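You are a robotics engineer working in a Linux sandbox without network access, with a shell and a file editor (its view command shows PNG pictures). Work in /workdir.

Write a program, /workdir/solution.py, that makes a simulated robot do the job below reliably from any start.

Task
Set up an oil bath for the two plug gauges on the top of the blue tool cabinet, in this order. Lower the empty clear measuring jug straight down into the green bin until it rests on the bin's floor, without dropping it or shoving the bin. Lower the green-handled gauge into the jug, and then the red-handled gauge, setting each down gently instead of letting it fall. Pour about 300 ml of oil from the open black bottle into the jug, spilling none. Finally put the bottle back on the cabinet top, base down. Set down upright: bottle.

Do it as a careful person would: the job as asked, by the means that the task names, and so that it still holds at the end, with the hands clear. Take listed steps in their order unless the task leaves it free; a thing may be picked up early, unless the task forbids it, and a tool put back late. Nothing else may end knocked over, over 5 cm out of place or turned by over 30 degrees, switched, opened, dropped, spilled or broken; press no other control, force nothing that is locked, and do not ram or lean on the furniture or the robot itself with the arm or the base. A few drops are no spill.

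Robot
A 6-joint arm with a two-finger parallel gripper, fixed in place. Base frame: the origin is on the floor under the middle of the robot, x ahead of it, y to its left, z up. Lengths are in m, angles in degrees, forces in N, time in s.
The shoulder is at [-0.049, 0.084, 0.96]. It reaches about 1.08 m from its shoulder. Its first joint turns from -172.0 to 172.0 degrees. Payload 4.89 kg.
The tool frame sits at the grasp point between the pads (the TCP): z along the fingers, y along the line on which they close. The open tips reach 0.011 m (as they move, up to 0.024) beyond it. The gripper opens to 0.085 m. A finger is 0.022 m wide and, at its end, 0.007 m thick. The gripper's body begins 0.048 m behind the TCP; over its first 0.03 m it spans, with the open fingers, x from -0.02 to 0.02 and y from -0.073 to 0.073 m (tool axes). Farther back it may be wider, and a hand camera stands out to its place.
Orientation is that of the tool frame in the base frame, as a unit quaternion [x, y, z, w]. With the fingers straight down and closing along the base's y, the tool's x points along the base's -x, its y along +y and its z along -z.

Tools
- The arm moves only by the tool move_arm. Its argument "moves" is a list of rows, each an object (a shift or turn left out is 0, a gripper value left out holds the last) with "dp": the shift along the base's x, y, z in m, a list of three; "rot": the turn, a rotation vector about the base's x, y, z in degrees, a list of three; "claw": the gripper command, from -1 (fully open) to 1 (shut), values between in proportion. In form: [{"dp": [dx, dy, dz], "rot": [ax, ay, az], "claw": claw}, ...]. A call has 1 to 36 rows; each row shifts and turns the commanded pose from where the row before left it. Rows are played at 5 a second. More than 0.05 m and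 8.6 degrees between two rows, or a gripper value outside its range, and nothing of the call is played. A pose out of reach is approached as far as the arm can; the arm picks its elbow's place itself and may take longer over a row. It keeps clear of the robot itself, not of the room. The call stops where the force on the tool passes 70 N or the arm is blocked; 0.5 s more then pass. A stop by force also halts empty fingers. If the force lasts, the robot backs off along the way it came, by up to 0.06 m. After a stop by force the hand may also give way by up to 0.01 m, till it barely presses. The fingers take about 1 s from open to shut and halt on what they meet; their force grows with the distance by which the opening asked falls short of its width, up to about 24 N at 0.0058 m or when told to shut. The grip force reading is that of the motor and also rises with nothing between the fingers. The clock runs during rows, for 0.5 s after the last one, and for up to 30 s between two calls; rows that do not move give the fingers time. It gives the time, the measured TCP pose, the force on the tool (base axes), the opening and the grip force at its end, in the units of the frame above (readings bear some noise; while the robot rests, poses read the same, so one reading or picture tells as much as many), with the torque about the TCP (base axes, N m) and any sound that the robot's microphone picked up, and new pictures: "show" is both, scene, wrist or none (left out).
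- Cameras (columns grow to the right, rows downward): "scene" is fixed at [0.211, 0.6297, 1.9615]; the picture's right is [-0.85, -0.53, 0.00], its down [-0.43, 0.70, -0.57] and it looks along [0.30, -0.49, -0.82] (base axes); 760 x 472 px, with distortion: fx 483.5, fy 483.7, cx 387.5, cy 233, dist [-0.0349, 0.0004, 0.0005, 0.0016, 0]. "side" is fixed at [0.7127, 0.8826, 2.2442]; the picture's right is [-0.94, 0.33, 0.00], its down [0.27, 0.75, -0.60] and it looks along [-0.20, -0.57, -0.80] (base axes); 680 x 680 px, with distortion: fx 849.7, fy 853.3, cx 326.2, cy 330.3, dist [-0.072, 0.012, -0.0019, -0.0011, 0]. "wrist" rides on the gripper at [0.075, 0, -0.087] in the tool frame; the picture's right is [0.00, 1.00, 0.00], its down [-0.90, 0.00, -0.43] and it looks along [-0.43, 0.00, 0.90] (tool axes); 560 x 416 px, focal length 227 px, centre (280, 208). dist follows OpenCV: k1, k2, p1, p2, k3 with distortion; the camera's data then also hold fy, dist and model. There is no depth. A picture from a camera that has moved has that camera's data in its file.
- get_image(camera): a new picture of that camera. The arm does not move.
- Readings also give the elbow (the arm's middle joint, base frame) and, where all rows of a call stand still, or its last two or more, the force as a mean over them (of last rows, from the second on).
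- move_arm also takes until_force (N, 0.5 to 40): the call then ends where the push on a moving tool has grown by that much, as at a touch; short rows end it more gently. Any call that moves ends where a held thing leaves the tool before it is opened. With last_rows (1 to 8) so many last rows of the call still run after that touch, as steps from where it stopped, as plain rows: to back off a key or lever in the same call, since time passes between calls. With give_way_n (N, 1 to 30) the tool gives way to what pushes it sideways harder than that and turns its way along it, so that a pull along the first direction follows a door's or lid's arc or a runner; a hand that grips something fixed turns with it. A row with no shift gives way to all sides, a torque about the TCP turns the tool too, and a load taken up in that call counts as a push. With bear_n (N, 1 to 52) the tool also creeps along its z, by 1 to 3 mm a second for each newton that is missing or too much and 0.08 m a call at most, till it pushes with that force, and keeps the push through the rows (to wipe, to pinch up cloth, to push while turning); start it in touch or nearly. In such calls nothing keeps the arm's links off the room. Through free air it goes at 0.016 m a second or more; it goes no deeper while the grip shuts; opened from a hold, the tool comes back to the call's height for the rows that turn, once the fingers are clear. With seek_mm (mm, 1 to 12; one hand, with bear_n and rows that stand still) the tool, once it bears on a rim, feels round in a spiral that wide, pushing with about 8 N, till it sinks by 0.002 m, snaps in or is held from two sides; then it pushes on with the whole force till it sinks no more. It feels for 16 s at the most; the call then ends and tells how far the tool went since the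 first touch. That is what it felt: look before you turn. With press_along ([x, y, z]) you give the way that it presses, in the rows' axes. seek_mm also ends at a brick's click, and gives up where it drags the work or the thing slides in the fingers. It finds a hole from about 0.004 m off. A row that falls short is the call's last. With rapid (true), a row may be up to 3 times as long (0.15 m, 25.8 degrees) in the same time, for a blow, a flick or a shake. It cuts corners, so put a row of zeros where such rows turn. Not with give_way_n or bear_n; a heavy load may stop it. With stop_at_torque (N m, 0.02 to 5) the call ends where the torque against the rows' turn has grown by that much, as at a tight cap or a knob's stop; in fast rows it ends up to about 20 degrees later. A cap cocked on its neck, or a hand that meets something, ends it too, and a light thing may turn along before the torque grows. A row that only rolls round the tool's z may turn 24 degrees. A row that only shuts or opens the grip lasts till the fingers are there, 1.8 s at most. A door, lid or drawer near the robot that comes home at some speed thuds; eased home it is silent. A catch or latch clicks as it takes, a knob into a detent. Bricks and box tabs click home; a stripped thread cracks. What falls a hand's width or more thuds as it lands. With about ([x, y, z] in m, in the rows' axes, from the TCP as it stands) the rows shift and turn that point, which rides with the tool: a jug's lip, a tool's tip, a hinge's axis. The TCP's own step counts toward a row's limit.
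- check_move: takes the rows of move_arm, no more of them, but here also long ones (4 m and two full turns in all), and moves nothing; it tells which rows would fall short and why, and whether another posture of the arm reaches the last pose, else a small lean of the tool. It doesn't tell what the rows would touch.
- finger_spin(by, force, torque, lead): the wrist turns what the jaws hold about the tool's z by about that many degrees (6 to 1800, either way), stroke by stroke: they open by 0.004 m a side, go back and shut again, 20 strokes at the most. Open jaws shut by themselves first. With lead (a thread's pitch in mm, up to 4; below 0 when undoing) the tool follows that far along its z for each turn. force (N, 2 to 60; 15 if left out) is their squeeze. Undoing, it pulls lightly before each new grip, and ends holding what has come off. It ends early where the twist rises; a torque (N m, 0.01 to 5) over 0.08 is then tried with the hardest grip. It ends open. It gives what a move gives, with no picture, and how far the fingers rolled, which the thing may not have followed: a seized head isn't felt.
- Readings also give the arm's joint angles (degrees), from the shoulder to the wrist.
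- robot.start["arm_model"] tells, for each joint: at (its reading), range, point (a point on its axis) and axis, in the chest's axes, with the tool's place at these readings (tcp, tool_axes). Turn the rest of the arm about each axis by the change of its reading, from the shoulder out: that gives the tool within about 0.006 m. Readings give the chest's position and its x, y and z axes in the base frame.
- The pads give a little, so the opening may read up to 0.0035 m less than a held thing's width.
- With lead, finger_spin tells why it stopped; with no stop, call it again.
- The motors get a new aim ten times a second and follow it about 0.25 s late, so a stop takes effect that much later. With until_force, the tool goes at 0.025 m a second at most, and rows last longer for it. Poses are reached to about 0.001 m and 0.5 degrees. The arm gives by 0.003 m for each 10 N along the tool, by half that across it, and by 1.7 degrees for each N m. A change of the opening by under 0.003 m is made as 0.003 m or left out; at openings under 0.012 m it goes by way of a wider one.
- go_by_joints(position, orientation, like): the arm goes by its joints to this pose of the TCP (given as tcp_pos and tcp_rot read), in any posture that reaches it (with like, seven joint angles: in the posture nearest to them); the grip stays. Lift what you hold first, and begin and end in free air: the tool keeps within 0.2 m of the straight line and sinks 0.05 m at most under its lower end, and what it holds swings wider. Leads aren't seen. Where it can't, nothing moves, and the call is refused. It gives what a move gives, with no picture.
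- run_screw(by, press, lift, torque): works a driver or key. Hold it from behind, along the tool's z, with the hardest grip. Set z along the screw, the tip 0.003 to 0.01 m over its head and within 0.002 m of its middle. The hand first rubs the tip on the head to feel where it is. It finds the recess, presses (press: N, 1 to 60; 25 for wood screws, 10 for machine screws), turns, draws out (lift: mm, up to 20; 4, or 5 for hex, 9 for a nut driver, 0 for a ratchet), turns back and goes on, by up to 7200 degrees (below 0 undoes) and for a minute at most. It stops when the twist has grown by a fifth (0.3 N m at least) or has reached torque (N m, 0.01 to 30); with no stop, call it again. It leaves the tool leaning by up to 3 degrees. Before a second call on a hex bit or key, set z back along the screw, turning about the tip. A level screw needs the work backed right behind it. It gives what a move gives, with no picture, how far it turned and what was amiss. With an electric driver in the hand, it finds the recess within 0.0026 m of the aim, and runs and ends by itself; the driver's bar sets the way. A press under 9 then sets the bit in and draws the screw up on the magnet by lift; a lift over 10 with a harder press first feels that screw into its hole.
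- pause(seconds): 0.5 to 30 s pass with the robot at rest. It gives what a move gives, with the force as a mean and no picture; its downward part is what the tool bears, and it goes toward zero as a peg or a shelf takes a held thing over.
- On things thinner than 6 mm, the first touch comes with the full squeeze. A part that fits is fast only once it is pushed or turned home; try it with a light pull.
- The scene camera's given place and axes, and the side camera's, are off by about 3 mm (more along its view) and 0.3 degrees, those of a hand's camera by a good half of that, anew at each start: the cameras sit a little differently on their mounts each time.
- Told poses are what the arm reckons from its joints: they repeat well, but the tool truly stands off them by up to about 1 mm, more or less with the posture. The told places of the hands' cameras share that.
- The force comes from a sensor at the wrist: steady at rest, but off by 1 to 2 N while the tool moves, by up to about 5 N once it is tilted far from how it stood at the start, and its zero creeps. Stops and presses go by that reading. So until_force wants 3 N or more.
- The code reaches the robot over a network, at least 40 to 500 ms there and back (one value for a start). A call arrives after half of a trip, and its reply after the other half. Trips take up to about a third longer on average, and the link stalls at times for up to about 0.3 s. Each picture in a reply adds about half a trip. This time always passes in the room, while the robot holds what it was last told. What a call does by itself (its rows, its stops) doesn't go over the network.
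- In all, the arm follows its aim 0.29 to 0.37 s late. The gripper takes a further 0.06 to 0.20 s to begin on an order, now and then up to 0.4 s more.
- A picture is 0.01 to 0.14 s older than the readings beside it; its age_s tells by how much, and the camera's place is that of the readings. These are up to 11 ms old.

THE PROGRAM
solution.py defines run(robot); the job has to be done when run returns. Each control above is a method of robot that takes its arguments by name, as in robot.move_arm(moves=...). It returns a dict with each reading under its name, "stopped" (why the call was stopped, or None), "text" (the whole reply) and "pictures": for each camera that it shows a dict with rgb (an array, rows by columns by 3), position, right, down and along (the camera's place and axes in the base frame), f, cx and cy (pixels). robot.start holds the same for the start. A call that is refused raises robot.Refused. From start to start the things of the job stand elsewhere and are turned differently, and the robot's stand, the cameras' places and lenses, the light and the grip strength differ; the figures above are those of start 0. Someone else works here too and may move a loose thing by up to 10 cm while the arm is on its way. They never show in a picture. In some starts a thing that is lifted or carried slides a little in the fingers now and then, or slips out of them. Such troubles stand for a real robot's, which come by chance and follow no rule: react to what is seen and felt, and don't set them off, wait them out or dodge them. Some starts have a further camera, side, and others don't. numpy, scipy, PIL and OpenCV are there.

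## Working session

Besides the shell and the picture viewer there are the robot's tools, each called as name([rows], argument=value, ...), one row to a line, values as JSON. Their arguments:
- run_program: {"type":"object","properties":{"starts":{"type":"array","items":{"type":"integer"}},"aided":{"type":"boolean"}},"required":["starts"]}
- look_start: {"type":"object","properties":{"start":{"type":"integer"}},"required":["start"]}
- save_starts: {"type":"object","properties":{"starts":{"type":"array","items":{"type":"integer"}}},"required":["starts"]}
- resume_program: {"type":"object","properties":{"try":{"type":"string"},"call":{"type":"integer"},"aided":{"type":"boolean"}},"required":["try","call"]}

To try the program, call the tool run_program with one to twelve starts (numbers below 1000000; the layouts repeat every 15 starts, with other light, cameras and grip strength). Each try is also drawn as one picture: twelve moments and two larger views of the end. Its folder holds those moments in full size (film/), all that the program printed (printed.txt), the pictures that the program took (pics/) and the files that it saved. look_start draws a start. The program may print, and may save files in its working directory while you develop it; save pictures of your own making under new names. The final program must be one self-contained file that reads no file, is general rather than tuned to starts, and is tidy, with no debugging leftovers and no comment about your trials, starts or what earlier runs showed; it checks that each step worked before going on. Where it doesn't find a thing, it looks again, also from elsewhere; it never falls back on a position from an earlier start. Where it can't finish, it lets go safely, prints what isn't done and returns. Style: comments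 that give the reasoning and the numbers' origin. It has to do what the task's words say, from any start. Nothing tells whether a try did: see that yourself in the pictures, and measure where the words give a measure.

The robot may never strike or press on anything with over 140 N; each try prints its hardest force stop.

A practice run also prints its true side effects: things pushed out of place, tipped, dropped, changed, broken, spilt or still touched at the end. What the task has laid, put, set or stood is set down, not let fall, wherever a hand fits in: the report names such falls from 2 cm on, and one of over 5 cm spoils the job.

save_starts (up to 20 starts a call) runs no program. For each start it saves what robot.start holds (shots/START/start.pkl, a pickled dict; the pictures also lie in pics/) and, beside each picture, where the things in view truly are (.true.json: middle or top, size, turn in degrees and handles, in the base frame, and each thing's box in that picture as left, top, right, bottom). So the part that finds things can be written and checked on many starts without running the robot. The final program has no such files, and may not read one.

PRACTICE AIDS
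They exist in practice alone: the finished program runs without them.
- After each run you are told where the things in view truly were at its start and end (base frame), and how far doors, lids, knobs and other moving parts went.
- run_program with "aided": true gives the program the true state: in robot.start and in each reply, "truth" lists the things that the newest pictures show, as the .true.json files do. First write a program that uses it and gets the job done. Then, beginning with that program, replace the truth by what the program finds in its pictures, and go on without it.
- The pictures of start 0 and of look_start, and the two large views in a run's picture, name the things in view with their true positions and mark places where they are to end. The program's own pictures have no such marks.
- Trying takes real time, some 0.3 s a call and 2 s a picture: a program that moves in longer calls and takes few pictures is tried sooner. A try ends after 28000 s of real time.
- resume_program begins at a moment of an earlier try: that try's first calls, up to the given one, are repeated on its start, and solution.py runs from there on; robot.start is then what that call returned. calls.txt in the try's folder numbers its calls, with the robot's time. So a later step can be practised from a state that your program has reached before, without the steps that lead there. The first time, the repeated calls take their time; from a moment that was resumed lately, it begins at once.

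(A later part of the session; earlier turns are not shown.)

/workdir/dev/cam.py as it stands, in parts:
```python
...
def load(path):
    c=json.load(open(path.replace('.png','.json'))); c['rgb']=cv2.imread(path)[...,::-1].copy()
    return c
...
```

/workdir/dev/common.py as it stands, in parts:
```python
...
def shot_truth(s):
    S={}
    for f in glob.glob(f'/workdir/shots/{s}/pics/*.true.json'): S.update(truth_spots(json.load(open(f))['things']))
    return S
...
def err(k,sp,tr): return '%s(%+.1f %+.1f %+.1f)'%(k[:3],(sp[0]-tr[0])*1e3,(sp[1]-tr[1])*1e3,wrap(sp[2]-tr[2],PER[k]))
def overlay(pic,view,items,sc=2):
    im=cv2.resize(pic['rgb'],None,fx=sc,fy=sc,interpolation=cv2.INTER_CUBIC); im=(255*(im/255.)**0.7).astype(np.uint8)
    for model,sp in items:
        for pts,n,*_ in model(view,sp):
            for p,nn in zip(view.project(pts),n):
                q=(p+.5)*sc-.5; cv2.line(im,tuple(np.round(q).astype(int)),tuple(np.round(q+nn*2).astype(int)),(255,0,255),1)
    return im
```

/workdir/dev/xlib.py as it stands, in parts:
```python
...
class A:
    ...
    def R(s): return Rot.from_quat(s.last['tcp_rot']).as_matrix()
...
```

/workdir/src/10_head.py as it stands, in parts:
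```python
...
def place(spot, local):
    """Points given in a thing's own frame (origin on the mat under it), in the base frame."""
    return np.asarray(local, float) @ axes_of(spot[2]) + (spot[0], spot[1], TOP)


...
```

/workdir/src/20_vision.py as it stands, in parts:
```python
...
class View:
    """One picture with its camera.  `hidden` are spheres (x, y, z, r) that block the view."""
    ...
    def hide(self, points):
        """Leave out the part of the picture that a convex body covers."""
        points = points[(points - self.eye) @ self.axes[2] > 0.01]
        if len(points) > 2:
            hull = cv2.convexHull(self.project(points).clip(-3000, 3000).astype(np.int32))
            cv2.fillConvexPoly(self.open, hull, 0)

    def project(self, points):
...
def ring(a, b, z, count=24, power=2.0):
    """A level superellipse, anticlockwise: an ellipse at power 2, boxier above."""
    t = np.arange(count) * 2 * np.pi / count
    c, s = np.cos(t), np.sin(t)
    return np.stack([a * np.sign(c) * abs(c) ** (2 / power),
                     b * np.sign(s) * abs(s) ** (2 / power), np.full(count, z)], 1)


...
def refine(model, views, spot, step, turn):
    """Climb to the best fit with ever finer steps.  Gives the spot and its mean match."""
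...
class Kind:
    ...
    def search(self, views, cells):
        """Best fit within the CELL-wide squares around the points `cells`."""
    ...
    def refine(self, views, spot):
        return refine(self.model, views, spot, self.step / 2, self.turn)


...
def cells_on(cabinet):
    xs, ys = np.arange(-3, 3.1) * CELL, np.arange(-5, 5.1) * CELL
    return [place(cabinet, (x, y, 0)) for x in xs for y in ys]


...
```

```bash
cd /workdir && cat dev/common.py dev/xlib.py dev/x3.py dev/x4.py dev/x5.py dev/x6.py dev/t_cab.py
```

```text
import sys,os,pickle,json,glob,time,numpy as np,cv2
sys.path.insert(0,'/workdir/dev')
for f in sorted(glob.glob('/workdir/src/*.py')): exec(compile(open(f).read(),f,'exec'))
def truth_spots(things):
    S={}
    for t in things:
        n=t['name']; c=t.get('centre') or t.get('top'); y=t.get('yaw',0)
        if n=='measuring jug': p=np.array(c)-0.015*unit(y); S['jug']=(p[0],p[1],y)
        if n=='parts bin': S['bin']=(c[0],c[1],y-90)
        if n=='motor oil bottle': S['bottle']=(c[0],c[1],y)
        if n=='green plug gauge': S['green']=(c[0],c[1],y)
        if n=='red plug gauge': S['red']=(c[0],c[1],y)
        if n=='tool cabinet top': S['cabinet']=(c[0],c[1],y+90)
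        if n=='rubber stamp': S['stamp']=(c[0],c[1],0)
        if n=='ink pad': S['pad']=(c[0],c[1],y)
        if n=='lid': S['lid']=(c[0],c[1],y)
    return S
def shot_truth(s):
    S={}
    for f in glob.glob(f'/workdir/shots/{s}/pics/*.true.json'): S.update(truth_spots(json.load(open(f))['things']))
    return S
PER={'jug':360,'bin':360,'bottle':180,'green':60,'red':60,'cabinet':360,'stamp':1}
def err(k,sp,tr): return '%s(%+.1f %+.1f %+.1f)'%(k[:3],(sp[0]-tr[0])*1e3,(sp[1]-tr[1])*1e3,wrap(sp[2]-tr[2],PER[k]))
def overlay(pic,view,items,sc=2):
    im=cv2.resize(pic['rgb'],None,fx=sc,fy=sc,interpolation=cv2.INTER_CUBIC); im=(255*(im/255.)**0.7).astype(np.uint8)
    for model,sp in items:
        for pts,n,*_ in model(view,sp):
            for p,nn in zip(view.project(pts),n):
                q=(p+.5)*sc-.5; cv2.line(im,tuple(np.round(q).astype(int)),tuple(np.round(q+nn*2).astype(int)),(255,0,255),1)
    return im
import numpy as np, pickle, time
from scipy.spatial.transform import Rotation as Rot
DOWN=np.array([[-1.,0,0],[0,1,0],[0,0,-1]])
def Rz(d): return Rot.from_euler('z',d,degrees=True).as_matrix()
def Rv(ax,d): return Rot.from_rotvec(np.asarray(ax,float)/np.linalg.norm(ax)*np.radians(d)).as_matrix()
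class A:
    def __init__(s,robot):
        s.r=robot; s.last=robot.start; s.log=[]; s.T={}; s.note(robot.start)
    def note(s,o,tag=''):
        s.last=o
        for t in (o.get('truth') or []): s.T[t['name']]=t
        s.log.append((tag,o))
        return o
    @property
    def p(s): return np.array(s.last['tcp_pos'])
    @property
    def R(s): return Rot.from_quat(s.last['tcp_rot']).as_matrix()
    def rows(s,p,R,step=0.04,ang=7.5,p0=None,R0=None):
        p0=s.p if p0 is None else p0; R0=s.R if R0 is None else R0
        d=np.array(p)-p0; rv=Rot.from_matrix(R@R0.T).as_rotvec(degrees=True)
        n=int(max(1,np.ceil(np.linalg.norm(d)/step),np.ceil(np.linalg.norm(rv)/ang)))
        return [{'dp':(d/n).tolist(),'rot':(rv/n).tolist()} for _ in range(n)]
    def go(s,p,R=None,step=0.04,ang=7.5,tag='',**k):
        R=s.R if R is None else R
        rows=s.rows(p,R,step,ang)
        while rows:
            part,rows=rows[:36],rows[36:]
            kk=dict(k)
            if rows: kk.pop('show',None)
            o=s.note(s.r.move_arm(moves=part,**kk),tag)
            if o['stopped']: print('STOPPED',o['stopped']); break
        print(tag,'t',o['time_s'],'err mm',np.round((s.p-p)*1000,1),'deg',np.round(Rot.from_matrix(s.R@R.T).as_rotvec(degrees=True),1),'q',o['joint angles'],'F',o['ft_force'])
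        return o
    def claw(s,c,n=2,tag='',**k):
        o=s.note(s.r.move_arm(moves=[{'claw':c}]+[{}]*(n-1),**k),tag); print('claw',c,o['opening'],o['grip_force'],o['ft_force'],o['torque']); return o
    def pic(s,cam,tag=''):
        o=s.r.get_image(camera=cam); s.log.append((tag,o)); 
        for t in (o.get('truth') or []): s.T[t['name']]=t
        return o
    def pause(s,t,tag=''):
        o=s.note(s.r.pause(seconds=t),tag); print('pause',tag,o['time_s'],o['ft_force'],o['torque']); return o
    def save(s): pickle.dump([(t,dict(o)) for t,o in s.log],open('log.pkl','wb'))
def tool(head,alpha):
    h=np.radians(head); al=np.radians(alpha)
    f=np.array([np.cos(h),np.sin(h),0]); u=np.array([0,0,1.])
    z=f*np.cos(al)-u*np.sin(al); x=f*np.sin(al)+u*np.cos(al)
    return np.c_[x,np.cross(z,x),z]
def U(d): return np.array([np.cos(np.radians(d)),np.sin(np.radians(d)),0])
Z=np.array([0,0,1.])
def cl(w): return float(np.clip(1-2*w/0.085,-1,1))
def tr(a,name,cam='scene'):
    o=a.pic(cam); t=[t for t in o['truth'] if t['name']==name]; print('   TRUTH',[{k:v for k,v in x.items() if k not in('box','name','handles')} for x in t])
def wt(a,t=1.5,tag=''):
    o=a.note(a.r.pause(seconds=t),tag); print('   W',tag,o['time_s'],o['mean force'],o['torque'],o['tcp_pos'],o['opening']); return np.array(o['mean force'])
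def run(robot):
    a=A(robot); T=a.T
    j=T['measuring jug']; jy=j['yaw']; ax=np.array(j['centre'])-0.015*U(jy); ax[2]=0.96
    b=T['parts bin']; bc=np.array(b['centre']); bc[2]=0.96
    G={c:np.array(T[c+' plug gauge']['centre']) for c in('green','red')}
    g=ax+0.088*U(jy)+0.122*Z
    R=tool(jy,90)
    a.go(g+0.15*Z,R,tag='pre'); a.claw(cl(0.045),3,show='wrist')
    a.go(g,R,step=.02,tag='at'); wt(a)
    a.claw(1,3,show='wrist'); tr(a,'measuring jug')
    a.go(g+0.16*Z,R,step=.02,tag='lift'); wt(a); tr(a,'measuring jug'); a.pic('wrist')
    a.go(g+0.23*Z,R,step=.02,tag='lift')
    ny=182; R=tool(ny,90); t=bc+(0.088-0.015)*U(ny)+0.122*Z
    a.go(t+0.23*Z,R,step=.03,tag='over'); 
    a.go(t+0.14*Z,R,step=.03,tag='over'); wt(a); tr(a,'measuring jug'); a.pic('wrist')
    a.go(t+0.025*Z,R,step=.02,tag='low',until_force=4)
    o=a.go(t-0.005*Z,R,step=.002,tag='set',until_force=3); print(o['text']); wt(a)
    a.claw(cl(0.04),3); tr(a,'measuring jug'); 
    a.go(t+0.15*Z,R,step=.02,tag='up',show='wrist'); tr(a,'parts bin')
    ja=np.array(T['measuring jug']['centre'])-0.015*U(T['measuring jug']['yaw']); ja[2]=0.96
    for c,hd in (('green',90),('red',270)):
        p=G[c].copy(); p[2]=0.96+0.097+0.003
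        R=tool(180,102)
        a.go([0.62,0.2,1.3],R,tag='via')
        a.go(p+0.08*Z,R,tag='pre'); a.claw(cl(0.04),3,show='wrist')
        a.go(p,R,step=.02,tag='at'); wt(a)
        a.claw(1,3,show='wrist'); tr(a,c+' plug gauge')
        a.go(p+0.1*Z,R,step=.02,tag='lift'); wt(a); tr(a,c+' plug gauge')
        a.go([0.62,0.2,1.3],R,tag='via')
        R=tool(hd,102); t=ja-0.021*U(hd); t[2]=p[2]
        a.go(t+0.24*Z,R,tag='over')
        a.go(t+0.17*Z,R,tag='over'); a.pic('wrist')
        a.go(t+0.04*Z,R,step=.02,tag='low',until_force=4)
        o=a.go(t-0.002*Z,R,step=.002,tag='set',until_force=3); wt(a); a.pic('wrist'); a.pic('side')
        a.claw(cl(0.027),3); wt(a); tr(a,c+' plug gauge')
        a.go(t+0.2*Z,R,step=.02,tag='up',show='wrist'); tr(a,'measuring jug')
    a.save()
def run(robot):
    a=A(robot); T=a.T
    bc=np.array([0.446,0.16,0.96]); hd=-75; al=20
    g=bc-0.020*U(hd)+0.105*Z; R=tool(hd,al)
    a.go([0.45,0.3,1.33],tool(hd,90),tag='via'); a.claw(-1,1)
    a.go(g-0.08*U(hd)+0.12*Z,R,tag='pre0')
    a.go(g-0.08*U(hd)+0.01*Z,R,tag='pre'); a.pic('wrist')
    a.go(g,R,step=.02,tag='at',until_force=4); wt(a); a.pic('wrist')
    a.claw(1,3); wt(a); tr(a,'motor oil bottle')
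    a.go(g+0.03*Z,R,step=.01,tag='lift'); wt(a); tr(a,'motor oil bottle'); a.pic('wrist')
    a.go(g+0.12*Z,R,step=.02,tag='lift'); wt(a)
    for i in range(4):
        a.go(g+0.17*Z,R,step=.02,tag='up'); wt(a)
        a.go(g+0.12*Z,R,step=.02,tag='dn'); wt(a)
    for i in range(4):
        a.go(g+0.123*Z,R,step=.02,tag='up'); wt(a)
        a.go(g+0.12*Z,R,step=.02,tag='dn'); wt(a)
    for i in range(3):
        a.go(g+0.12*Z,tool(hd,al+2),tag='t'); wt(a)
        a.go(g+0.12*Z,R,tag='t'); wt(a)
    for i in range(3):
        a.go(g+0.12*Z,tool(hd,al+20),ang=3,tag='T'); wt(a)
        a.go(g+0.12*Z,R,ang=3,tag='T'); wt(a)
    for i in range(4): wt(a,10)
    tr(a,'motor oil bottle')
    a.save()
PROF=np.array([(0.0585,0.0),(0.0585,0.05),(0.0585,0.1),(0.0585,0.12),(0.0585,0.13),(0.0585,0.14),(0.056,0.15),(0.051,0.16),(0.031,0.18),(0.017,0.193),(0.016,0.21)])
def pose(ja,hd,al,th,back=0.02,clear=0.012):
    t=np.radians(th); c,s=np.cos(t),np.sin(t)
    d=PROF-PROF[-1]; fw=d[:,0]*c+d[:,1]*s; dn=d[:,0]*s-d[:,1]*c
    xs=np.linspace(-0.05,0,20); h=np.interp(xs,fw,dn).max()+clear
    lip=ja-back*U(hd)+Z*h
    v=np.array([-0.020,0.105])-PROF[-1]
    return lip+(v[0]*c+v[1]*s)*U(hd)+(-v[0]*s+v[1]*c)*Z,tool(hd,al+th),h
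def run(robot):
    a=A(robot); T=a.T
    ja=np.array([0.616,-0.127,1.109]); hd=-80; al=20
    a.go(a.p+0.1*Z,tag='up')
    p,R,h=pose(ja,hd,al,40); a.go(p+0.03*Z,R,ang=3,step=.02,tag='to'); a.go(p,R,tag='to'); a.pic('scene'); a.pic('wrist')
    w0=wt(a)
    for th in np.arange(46,92,3):
        p,R,h=pose(ja,hd,al,th); a.go(p,R,ang=1.5,tag=f'th{th} h{h:.3f}')
        f=[]
        for i in range(8):
            o=a.note(robot.pause(seconds=0.5),f'p{th}'); f.append((o['time_s'],o['mean force'][2]))
        print('   ',th,[x[1] for x in f],f[0][0],f[-1][0])
        if f[-1][1]>w0[2]+2.4 and th>70: break
    a.pic('scene'); a.pic('wrist'); a.pic('side')
    p,R,h=pose(ja,hd,al,60); a.go(p,R,ang=2,tag='back'); wt(a)
    a.go(p+0.11*U(hd-90)+0.0*Z,R,tag='look'); a.pic('wrist'); a.pic('scene'); tr(a,'motor oil bottle')
    a.save()
def run(robot):
    a=A(robot); T=a.T
    c=T['tool cabinet top']; C=np.array(c['top']); cy=c['yaw']+90
    def W(x,y,z): return C+x*U(cy)+y*U(cy+90)+z*Z
    def shot(p,R,tag,show='wrist'):
        rows=a.rows(p,R)+[{}]
        o=a.note(robot.move_arm(moves=rows,show=show),tag); print(tag,np.round((a.p-p)*1000))
    def camat(pc,R): return pc-R@np.array([0.075,0,-0.087])
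    R=tool(cy+180,98)
    a.go([a.p[0],a.p[1],1.35],DOWN)
    for y in (0.18,0,-0.16): shot(W(-0.14,y,0.39),R,'survey','both' if y==0.18 else 'wrist')
    R=tool(cy+180,95)
    b=np.array(T['parts bin']['centre']); b[2]=0.96
    shot(camat(b+0.40*Z-0.06*U(cy),R),R,'bin')
    b=np.array(T['motor oil bottle']['centre']); b[2]=0.96
    shot(camat(b+0.41*Z-0.03*U(cy),R),R,'bottle')
    shot(camat(b+0.41*Z-0.05*U(cy)+0.1*U(cy+90),R),R,'bottle')
    j=T['measuring jug']; b=np.array(j['centre'])-0.015*U(j['yaw']); b[2]=0.96
    shot(camat(b+0.37*Z-0.04*U(cy),R),R,'jug')
    R=tool(cy+180,105)
    a.go(W(-0.05,0.15,0.3),R)
    for k in ('green','red'):
        b=np.array(T[k+' plug gauge']['centre']); b[2]=0.96
        if (b-C)@U(cy)>0.16: b-=0.02*U(cy)
        shot(b+0.16*Z,R,k)
    a.save()
from common import *
for s in range(55):
    d=pickle.load(open(f'shots/{s}/start.pkl','rb')); T=shot_truth(s)
    t=time.time(); sp,q=find_cabinet([View(d['pictures']['scene'])])
    print(s,err('cabinet',sp,T['cabinet']),'%.2f'%q,end=' | ' if s%4<3 else '\n')
print(time.time()-t)
```

```bash
cd /workdir && cat > dev/t0.py <<'E'
from common import *
L=pickle.load(open('runs/009_start0/log.pkl','rb'))
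for t,o in L: print(t,list(o.get('pictures',{})),o.get('tcp_pos'),o.get('opening'))
print({k:v for k,v in L[0][1].items() if k not in('pictures','truth','text')})
ims=[o['pictures']['wrist']['rgb'] for t,o in L if t in('survey','jug','green','bin')]
cv2.imwrite('dev/m.png',np.vstack([np.hstack(ims[:3]),np.hstack(ims[3:6])])[...,::-1])
print({k:v for k,v in L[2][1]['pictures']['wrist'].items() if k!='rgb'})
E
python dev/t0.py
```

```text
 ['scene', 'wrist', 'side'] [0.163, 0.3522, 1.3161] 0.0851
 [] [0.1628, 0.3521, 1.3496] 0.0851
survey ['scene', 'wrist'] [0.4789, 0.3004, 1.3507] 0.0851
survey ['wrist'] [0.477, 0.1197, 1.3503] 0.0851
survey ['wrist'] [0.4776, -0.0397, 1.3497] 0.0851
bin ['wrist'] [0.5783, -0.0911, 1.2797] 0.0851
bottle ['wrist'] [0.5499, 0.1044, 1.2904] 0.0851
bottle ['wrist'] [0.5305, 0.2035, 1.2892] 0.0851
jug ['wrist'] [0.526, 0.2954, 1.2498] 0.0851
 [] [0.5682, 0.2696, 1.2599] 0.0851
green ['wrist'] [0.6809, 0.3452, 1.1198] 0.0851
red ['wrist'] [0.7676, 0.2936, 1.1206] 0.0851
{'stopped': None, 'time_s': 0.0, 'tcp_pos': [0.163, 0.3522, 1.3161], 'tcp_rot': [0.0, 1.0, 0.0, 0.0], 'ft_force': [0.0, 0.0, 0.0], 'torque': [0.0, 0.0, 0.0], 'opening': 0.0851, 'grip_force': 0.1, 'joint angles': [52.3, -14.1, 0.0, 75.8, 61.7, 90.0, 52.3], 'elbow': [-0.0089, -0.0781, 1.372], 'chest position': [-0.0, -0.0001, 0.9599], 'chest axes': [[1.0, -0.0002, 0.0], [0.0002, 1.0, 0.0], [0.0, 0.0, 1.0]], 'arm_model': {'at': [52.31, -14.1, 0.0, 75.8, 61.72, 90.01, 52.31], 'range': [[-170.0, 170.0], [-95.0, 112.0], [0.0, 0.0], [2.0, 164.0], [-66.0, 273.0], [-170.0, 170.0], [-175.0, 175.0]], 'point': [[0.06, 0.0, 0.0], [-0.0492, 0.0844, 0.0], [-0.0492, 0.0844, 0.0], [-0.0088, -0.0776, 0.4122], [0.2022, 0.1955, 0.598], [0.1017, 0.2731, 0.598], [0.1629, 0.3523, 0.498]], 'axis': [[0.0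, 0.0, 1.0], [-0.7913, 0.6114, 0.0], [0.0, 0.0, 0.0], [-0.7913, 0.6114, 0.0], [0.7913, -0.6114, 0.0], [-0.6114, -0.7913, -0.0003], [0.0004, 0.0001, -1.0]], 'slides': [False, False, False, False, False, False, False], 'tcp': [0.1629, 0.3523, 0.356], 'tool_axes': [[-1.0, 0.0, -0.0004], [0.0, 1.0, 0.0001], [0.0004, 0.0001, -1.0]]}}
{'position': array([0.3926, 0.3006, 1.4274]), 'right': array([ 2.2e-03,  1.0e+00, -7.0e-04]), 'down': array([ 0.8354, -0.0014,  0.5495]), 'along': array([ 0.5495, -0.0018, -0.8354]), 'f': 227.4, 'cx': 280.0, 'cy': 208.0, 'age_s': 0.043}
```

View /workdir/dev/m.png

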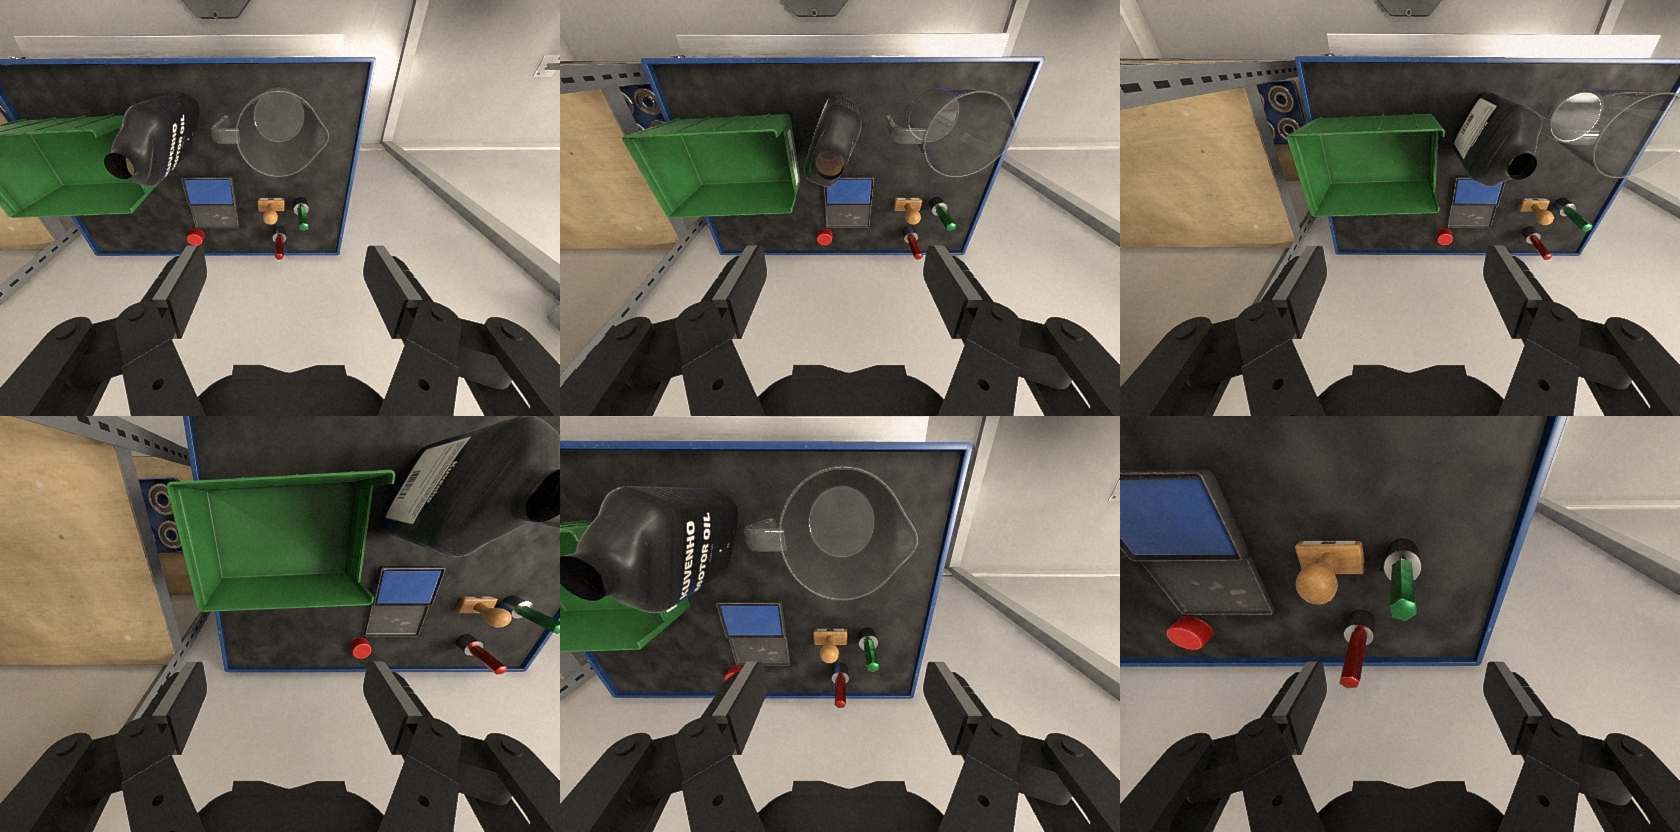

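```bash
cd /workdir && cat >> dev/common.py <<'E'
def hand_bodies(opening):
    B=[]
    h=opening/2
    for s in (1,-1):
        B.append([(x,s*y,z) for x in(-0.013,0.013) for y,z in ((h-0.002,0.026-0.15*opening),(h+0.012,0.026-0.15*opening),(h-0.002,-0.03),(h+0.03,-0.03))])
        B.append([(x,s*y,z) for x in(-0.021,0.021) for y,z in ((h,-0.02),(h+0.035,-0.02),(0.0,-0.07),(0.075,-0.07))])
    B.append(np.vstack([ring(0.039,0.039,z,12) for z in(-0.075,-0.1)]+[ring(0.022,0.035,-0.046,12,5)]))
    return [np.array(b) for b in B]
def wview(o):
    v=View(o['pictures']['wrist']); R=Rotation.from_quat(o['tcp_rot']).as_matrix()
    for b in hand_bodies(o['opening']): v.hide(b@R.T+o['tcp_pos'])
    return v
E
cat > dev/t1.py <<'E'
from common import *
for s in map(int,sys.argv[1:]):
    L=pickle.load(open(f'runs/009_start{s}/log.pkl','rb')); T=shot_truth(s)
    sv=[o for t,o in L if t=='survey']
    V=[wview(o) for o in sv]
    t=time.time()
    cab,q=refine(cabinet_lines,V,T['cabinet'],0.008,1.5)
    out=[err('cabinet',cab,T['cabinet'])+'%.2f'%q]
    items=[]
    for k,K in KINDS.items():
        t=time.time(); sp,q=K.search(V,cells_on(cab)); out.append(err(k,sp,T[k])+'%.2f %.1fs'%(q,time.time()-t)); items.append((K.model,sp))
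    print(s,*out)
    im=overlay(sv[1]['pictures']['wrist'],V[1],items); m=cv2.resize(V[1].open,None,fx=2,fy=2); im[m<.5]=im[m<.5]//2+(60,0,0)
    cv2.imwrite(f'dev/m{s%4}.png',im[...,::-1])
E
(python dev/t1.py 0 2 4 5 6 7 & python dev/t1.py 8 9 10 11 12 13; wait)
```

```text
Traceback (most recent call last):
  File "/workdir/dev/t1.py", line 11, in <module>
    t=time.time(); sp,q=K.search(V,cells_on(cab)); out.append(err(k,sp,T[k])+'%.2f %.1fs'%(q,time.time()-t)); items.append((K.model,sp))
                                                                       ~^^^
KeyError: 'stamp'
Traceback (most recent call last):
  File "/workdir/dev/t1.py", line 11, in <module>
    t=time.time(); sp,q=K.search(V,cells_on(cab)); out.append(err(k,sp,T[k])+'%.2f %.1fs'%(q,time.time()-t)); items.append((K.model,sp))
                                                                       ~^^^
KeyError: 'stamp'
```

```bash
cd /workdir && python - <<'E'
import sys; sys.path.insert(0,'dev')
from common import *
L=pickle.load(open(f'runs/009_start0/log.pkl','rb'))
for t in L[2][1]['truth']: print(t)
E
```

```text
{'name': 'measuring jug', 'centre': [0.484, 0.28, 1.032], 'size': [0.173, 0.12, 0.145], 'yaw': -90.0, 'tilt': 0, 'foot_top_z': [0.96, 1.105], 'handles': [[0.484, 0.2, 1.04]]}
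{'name': 'parts bin', 'centre': [0.555, -0.091, 1.022], 'size': [0.15, 0.235, 0.125], 'yaw': -178.0, 'tilt': 0, 'foot_top_z': [0.96, 1.085], 'handles': [[0.55, 0.023, 1.025]]}
{'name': 'green plug gauge', 'centre': [0.681, 0.345, 1.008], 'size': [0.034, 0.034, 0.097], 'yaw': 97.0, 'tilt': 0, 'foot_top_z': [0.96, 1.057]}
{'name': 'red plug gauge', 'centre': [0.767, 0.294, 1.008], 'size': [0.034, 0.034, 0.097], 'yaw': 8.0, 'tilt': 0, 'foot_top_z': [0.96, 1.057]}
{'name': 'motor oil bottle', 'centre': [0.498, 0.104, 1.071], 'size': [0.117, 0.058, 0.223], 'yaw': 157.0, 'tilt': 0, 'foot_top_z': [0.96, 1.183]}
{'name': 'tool cabinet top', 'top': [0.618, 0.12, 0.96], 'size': [0.656, 0.436], 'yaw': -90.0}
{'name': 'rubber stamp', 'centre': [0.68, 0.275, 0.999], 'size': [0.062, 0.032, 0.078], 'yaw': -90.0, 'tilt': 0, 'foot_top_z': [0.96, 1.038], 'handles': [[0.68, 0.275, 1.021]]}
```

```bash
cd /workdir && sed -i "s/T=shot_truth(s)/T=shot_truth(s); [T.update(truth_spots(o.get('truth') or [])) for _,o in L[:5]]; T.setdefault('stamp',(0,0,0))/" dev/t1.py && (python dev/t1.py 0 2 4 5 6 7 & python dev/t1.py 8 9 10 11 12 13; wait)
```

```text
0 cab(-0.5 +7.5 +0.2)0.60 bin(+3.1 +3.8 +0.5)0.54 2.9s jug(+1.9 +3.6 +1.2)0.55 2.1s bot(+2.5 +2.9 -0.1)0.63 3.0s gre(+2.8 +4.7 +23.0)0.51 0.2s red(+3.3 +4.9 +7.0)0.60 0.3s sta(+4.4 +6.2 +0.0)0.61 0.1s
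2 cab(-2.5 +1.0 +0.0)0.57 bin(-0.9 +1.9 -0.5)0.52 2.8s jug(-1.3 +0.8 -1.5)0.45 1.6s bot(+0.3 -0.2 -0.2)0.65 2.2s gre(-1.2 -0.5 -25.9)0.45 0.2s red(-4.1 +0.4 -17.1)0.48 0.2s sta(+0.0 +1.5 +0.0)0.58 0.1s
4 cab(-2.0 +0.5 -0.2)0.61 bin(-0.3 -0.2 +0.1)0.56 2.4s jug(+0.7 -1.0 -1.2)0.35 1.9s bot(-0.3 -2.2 +1.4)0.59 3.2s gre(-1.6 -1.7 +12.9)0.49 0.3s red(-1.2 -3.0 +11.8)0.60 0.3s sta(+1.1 +1.3 +0.0)0.55 0.1s
5 cab(-3.0 +4.5 +0.3)0.55 bin(+1.4 +1.0 +0.2)0.59 2.8s jug(-0.8 +2.4 -1.0)0.35 2.1s bot(-0.8 +0.9 +2.2)0.57 3.1s gre(+0.3 +2.8 +17.6)0.45 0.2s red(+0.7 +2.3 +6.9)0.58 0.2s sta(+2.6 +4.8 +0.0)0.58 0.1s
6 cab(-0.5 +1.0 +0.1)0.56 bin(+2.9 -0.8 +0.4)0.56 2.2s jug(+2.2 -1.0 -1.2)0.42 1.6s bot(+3.4 -2.4 +0.4)0.59 2.0s gre(+2.5 +0.5 -17.6)0.49 0.2s red(+2.2 -0.6 -4.2)0.62 0.2s sta(+3.7 +0.5 +0.0)0.58 0.1s
7 cab(-4.5 +2.5 -0.2)0.61 bin(-3.5 +0.9 +0.2)0.58 2.1s jug(-0.8 +1.2 -178.8)0.33 1.9s bot(-1.4 -0.4 +0.1)0.64 2.4s gre(-2.6 -0.3 +22.4)0.53 0.2s red(-1.2 -0.1 -24.0)0.62 0.2s sta(+0.4 +1.8 +0.0)0.64 0.1s
8 cab(-3.0 +4.0 -0.3)0.54 bin(-1.7 +0.2 -0.4)0.53 3.0s jug(+1.0 +2.4 -1.0)0.27 2.1s bot(-0.7 -0.0 +1.5)0.58 3.0s gre(+4.2 +1.8 -18.3)0.43 0.3s red(+2.4 +0.9 +17.6)0.59 0.3s sta(+3.4 +1.9 +0.0)0.59 0.1s
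9 cab(-5.0 +0.0 -0.1)0.59 bin(-1.2 +0.3 +0.2)0.61 3.0s jug(-1.6 -0.4 +1.2)0.36 2.0s bot(-2.2 -0.7 +2.2)0.64 3.0s gre(-2.0 +0.1 -26.6)0.47 0.2s red(-4.3 -1.2 -3.7)0.60 0.2s sta(-0.2 +0.9 +0.0)0.60 0.1s
10 cab(-1.0 -2.0 +0.1)0.65 bin(+1.5 -1.0 +0.4)0.58 3.2s jug(+1.5 -2.3 +2.5)0.57 2.3s bot(+2.0 -2.1 +0.6)0.62 3.3s gre(+2.7 -0.2 -4.1)0.53 0.3s red(+0.1 -1.0 +28.9)0.57 0.3s sta(+2.2 -0.4 +0.0)0.64 0.1s
11 cab(-4.5 +1.5 +0.0)0.62 bin(-1.8 -0.5 +0.1)0.62 2.5s jug(+0.2 +0.4 +0.5)0.46 1.6s bot(-1.2 -1.0 -0.4)0.63 2.1s gre(-1.6 -0.2 -21.3)0.52 0.2s red(-2.4 -0.9 -2.5)0.59 0.2s sta(+1.0 +2.0 +0.0)0.62 0.1s
12 cab(-3.5 +0.0 -0.1)0.60 bin(-0.8 -1.7 +0.1)0.63 3.1s jug(+0.9 -2.5 +0.8)0.52 2.1s bot(+0.3 -2.8 +0.6)0.64 3.0s gre(-1.0 -3.4 +21.3)0.43 0.3s red(-1.6 -3.7 -16.7)0.62 0.2s sta(+0.8 -1.6 +0.0)0.62 0.1s
13 cab(-4.0 +4.0 -0.4)0.59 bin(-1.3 +2.1 -0.2)0.55 3.2s jug(+0.3 +1.3 +0.0)0.56 2.0s bot(-0.7 +1.8 -1.2)0.67 3.0s gre(-3.2 +0.6 +28.1)0.50 0.3s red(-0.1 +1.4 -24.8)0.64 0.3s sta(+0.8 +1.6 +0.0)0.64 0.1s
```

```bash
cd /workdir && cat > dev/t2.py <<'E'
from common import *
ims=[]
for s in (0,2,4,5,6,7,8,9,10,11,12,13):
    L=pickle.load(open(f'runs/009_start{s}/log.pkl','rb')); T=shot_truth(s)
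    out=[]
    for k in ('bin','bottle','jug','green','red'):
        os_=[o for t,o in L if t==k]; V=[wview(o) for o in os_[:1]]
        cells=[(T[k][0]+dx,T[k][1]+dy) for dx in(-.07,-.01,.05) for dy in (-.04,.02,.08)]
        sp,q=KINDS[k].search(V,cells); out.append(err(k,sp,T[k])+'%.2f'%q)
        if k=='jug':
            sp2,q2=KINDS[k].refine(V,(sp[0],sp[1],sp[2]+180)); out.append('flip %.2f'%q2)
            c=V[0].project(place(sp,(0,0,.1))).astype(int); im=os_[0]['pictures']['wrist']['rgb']
            im=np.pad(im,((110,110),(110,110),(0,0)))[c[1]:c[1]+220,c[0]:c[0]+220]
            ims.append(cv2.resize((255*(im/255.)**.7).astype(np.uint8),None,fx=2,fy=2,interpolation=cv2.INTER_CUBIC))
    print(s,*out)
cv2.imwrite('dev/m.png',np.vstack([np.hstack(ims[i:i+4]) for i in (0,4,8)])[...,::-1])
E
python dev/t2.py
```

```text
0 bin(+2.4 +2.8 +0.5)0.66 bot(+1.6 +2.0 -0.8)0.63 jug(+2.5 +2.5 +1.2)0.60 flip 0.40 gre(+3.1 +2.4 +29.6)0.48 red(+2.4 +2.8 -10.8)0.53
2 bin(+8.4 +2.0 -0.2)0.44 bot(-0.6 +0.9 -0.2)0.58 jug(-1.0 +1.5 -1.5)0.53 flip 0.39 gre(-0.2 +0.5 +11.6)0.36 red(-1.0 +0.9 -6.8)0.47
4 bin(+0.5 -0.6 +0.1)0.61 bot(-0.6 -1.0 +2.0)0.52 jug(+0.0 +0.0 +0.0)0.43 flip 0.38 gre(+0.9 -1.0 -7.7)0.39 red(-0.3 -1.0 +9.9)0.53
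5 bin(+0.9 +0.5 +0.2)0.67 bot(-0.6 -0.6 +0.4)0.61 jug(-1.0 +0.5 -1.0)0.48 flip 0.33 gre(+0.5 -1.0 +13.9)0.44 red(-0.3 -0.3 +25.7)0.55
6 bin(+2.0 -0.6 +0.4)0.69 bot(+2.4 -1.8 -0.2)0.67 jug(+2.5 -1.5 +22.5)0.42 flip 0.36 gre(+3.5 -0.3 -15.7)0.47 red(+2.4 -1.0 -10.8)0.51
7 bin(-1.0 +0.5 -0.1)0.71 bot(-1.0 -0.3 +0.1)0.64 jug(-2.0 +0.5 +0.0)0.53 flip 0.36 gre(-0.6 +0.1 -24.5)0.51 red(-0.3 -0.2 -24.9)0.58
8 bin(-1.4 +1.2 -0.4)0.64 bot(-1.0 -0.6 -1.0)0.54 jug(-2.0 +0.5 -1.0)0.45 flip 0.29 gre(-0.2 +0.9 +26.7)0.47 red(+0.1 +0.9 -6.8)0.53
9 bin(-32.5 +1.3 +179.6)0.69 bot(-2.1 -0.6 +1.0)0.60 jug(-1.5 -0.5 +1.2)0.51 flip 0.35 gre(-0.2 -0.6 +9.0)0.45 red(-1.0 +0.1 +28.2)0.53
10 bin(+2.4 -1.0 +0.4)0.72 bot(+1.6 -1.4 +0.0)0.63 jug(+2.0 -2.0 +1.2)0.58 flip 0.40 gre(+2.0 -1.0 -29.4)0.50 red(+2.0 -0.6 -22.6)0.61
11 bin(-31.4 +0.5 -179.9)0.68 bot(-2.1 -1.0 +0.2)0.58 jug(-0.5 +0.0 +0.5)0.55 flip 0.38 gre(-0.6 -0.6 -18.5)0.48 red(-1.4 -0.6 -13.8)0.56
12 bin(+0.9 -1.8 +0.1)0.61 bot(+0.1 -2.5 +0.6)0.62 jug(+0.0 -2.0 +0.8)0.60 flip 0.45 gre(+0.1 -1.8 +15.7)0.42 red(-0.6 -1.8 -0.8)0.49
13 bin(-0.2 +2.4 -0.5)0.70 bot(-1.0 +1.6 -0.6)0.65 jug(-0.5 +1.0 +2.5)0.64 flip 0.39 gre(+0.5 +1.6 +20.6)0.48 red(+0.5 +1.6 -23.8)0.57
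```

View /workdir/dev/m.png

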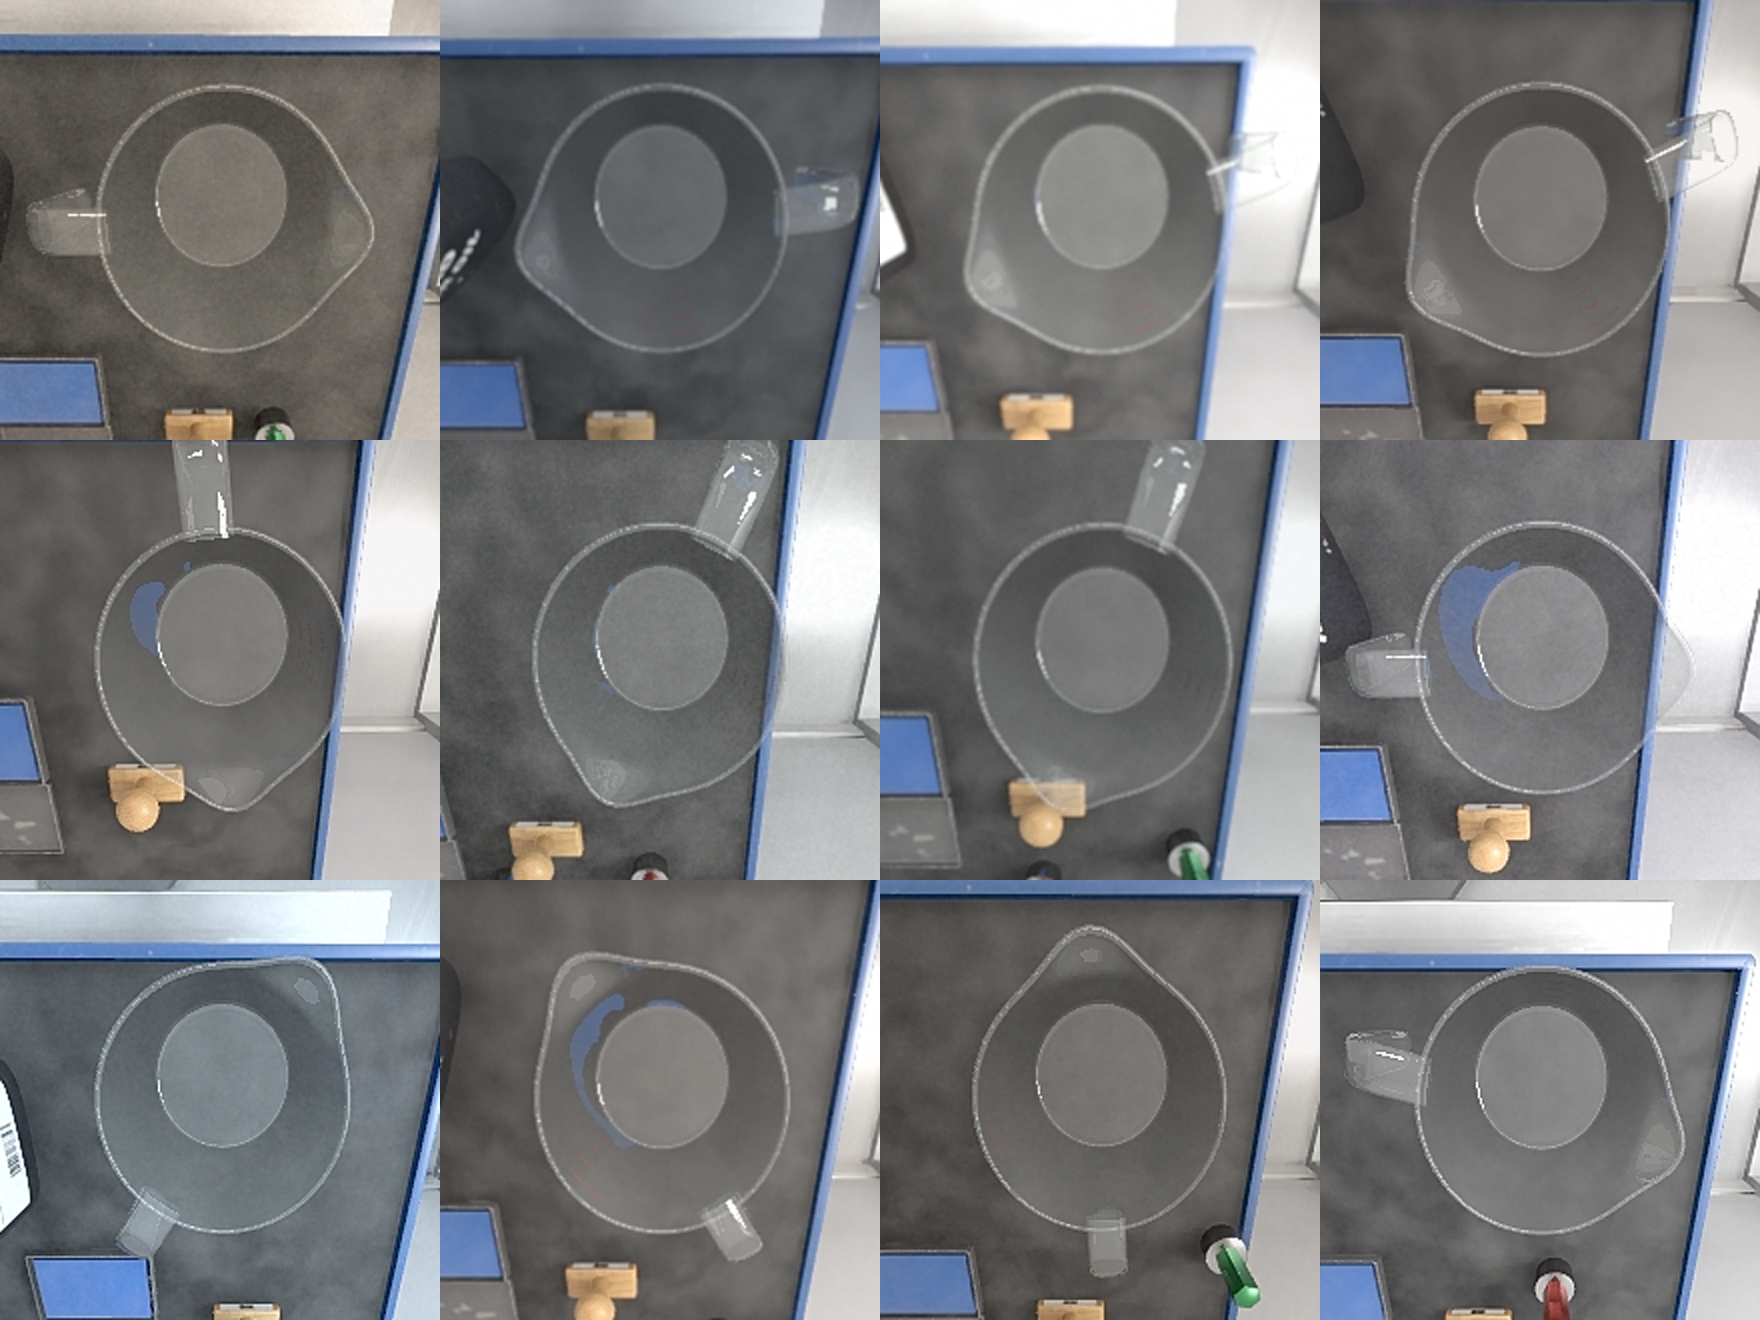

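```bash
cd /workdir && python - <<'E'
import sys; sys.path.insert(0,'dev')
from common import *
ims=[]
for r in ('004_start1','005_start1','006_start1'):
    L=pickle.load(open(f'runs/{r}/log.pkl','rb'))
    w=[o['pictures']['wrist']['rgb'] for t,o in L[1:] if 'wrist' in (o.get('pictures') or {})]
    print(r,len(w))
    ims+= [w[i] for i in {'004_start1':(0,1,2,3,4,7),'005_start1':(0,1,2),'006_start1':(0,1,2)}[r]]
cv2.imwrite('dev/m.png',np.vstack([np.hstack(ims[i:i+3]) for i in (0,3,6,9)])[...,::-1])
A=[]
for s in range(55):
    d=pickle.load(open(f'shots/{s}/start.pkl','rb')); m=d['arm_model']
    A.append([*d['tcp_pos'],*d['tcp_rot'],*d['joint angles'],*d['chest position'],*m['point'][0]])
A=np.array(A); print(A.min(0).round(3)); print(A.max(0).round(3))
E
```

```text
004_start1 15
005_start1 3
006_start1 3
[ 0.000e+00 -1.940e-01  1.315e+00 -3.000e-03  1.000e+00 -2.000e-03
 -2.000e-03 -5.850e+01 -1.920e+01  0.000e+00  5.990e+01  5.030e+01
  8.990e+01 -5.850e+01 -0.000e+00 -0.000e+00  9.600e-01  6.000e-02
  0.000e+00  0.000e+00]
[ 4.390e-01  3.880e-01  1.381e+00  2.000e-03  1.000e+00  1.000e-03
  1.000e-03  7.880e+01 -7.500e+00  0.000e+00  7.910e+01  6.290e+01
  9.010e+01  7.880e+01  0.000e+00  0.000e+00  9.600e-01  6.000e-02
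  0.000e+00  0.000e+00]
```

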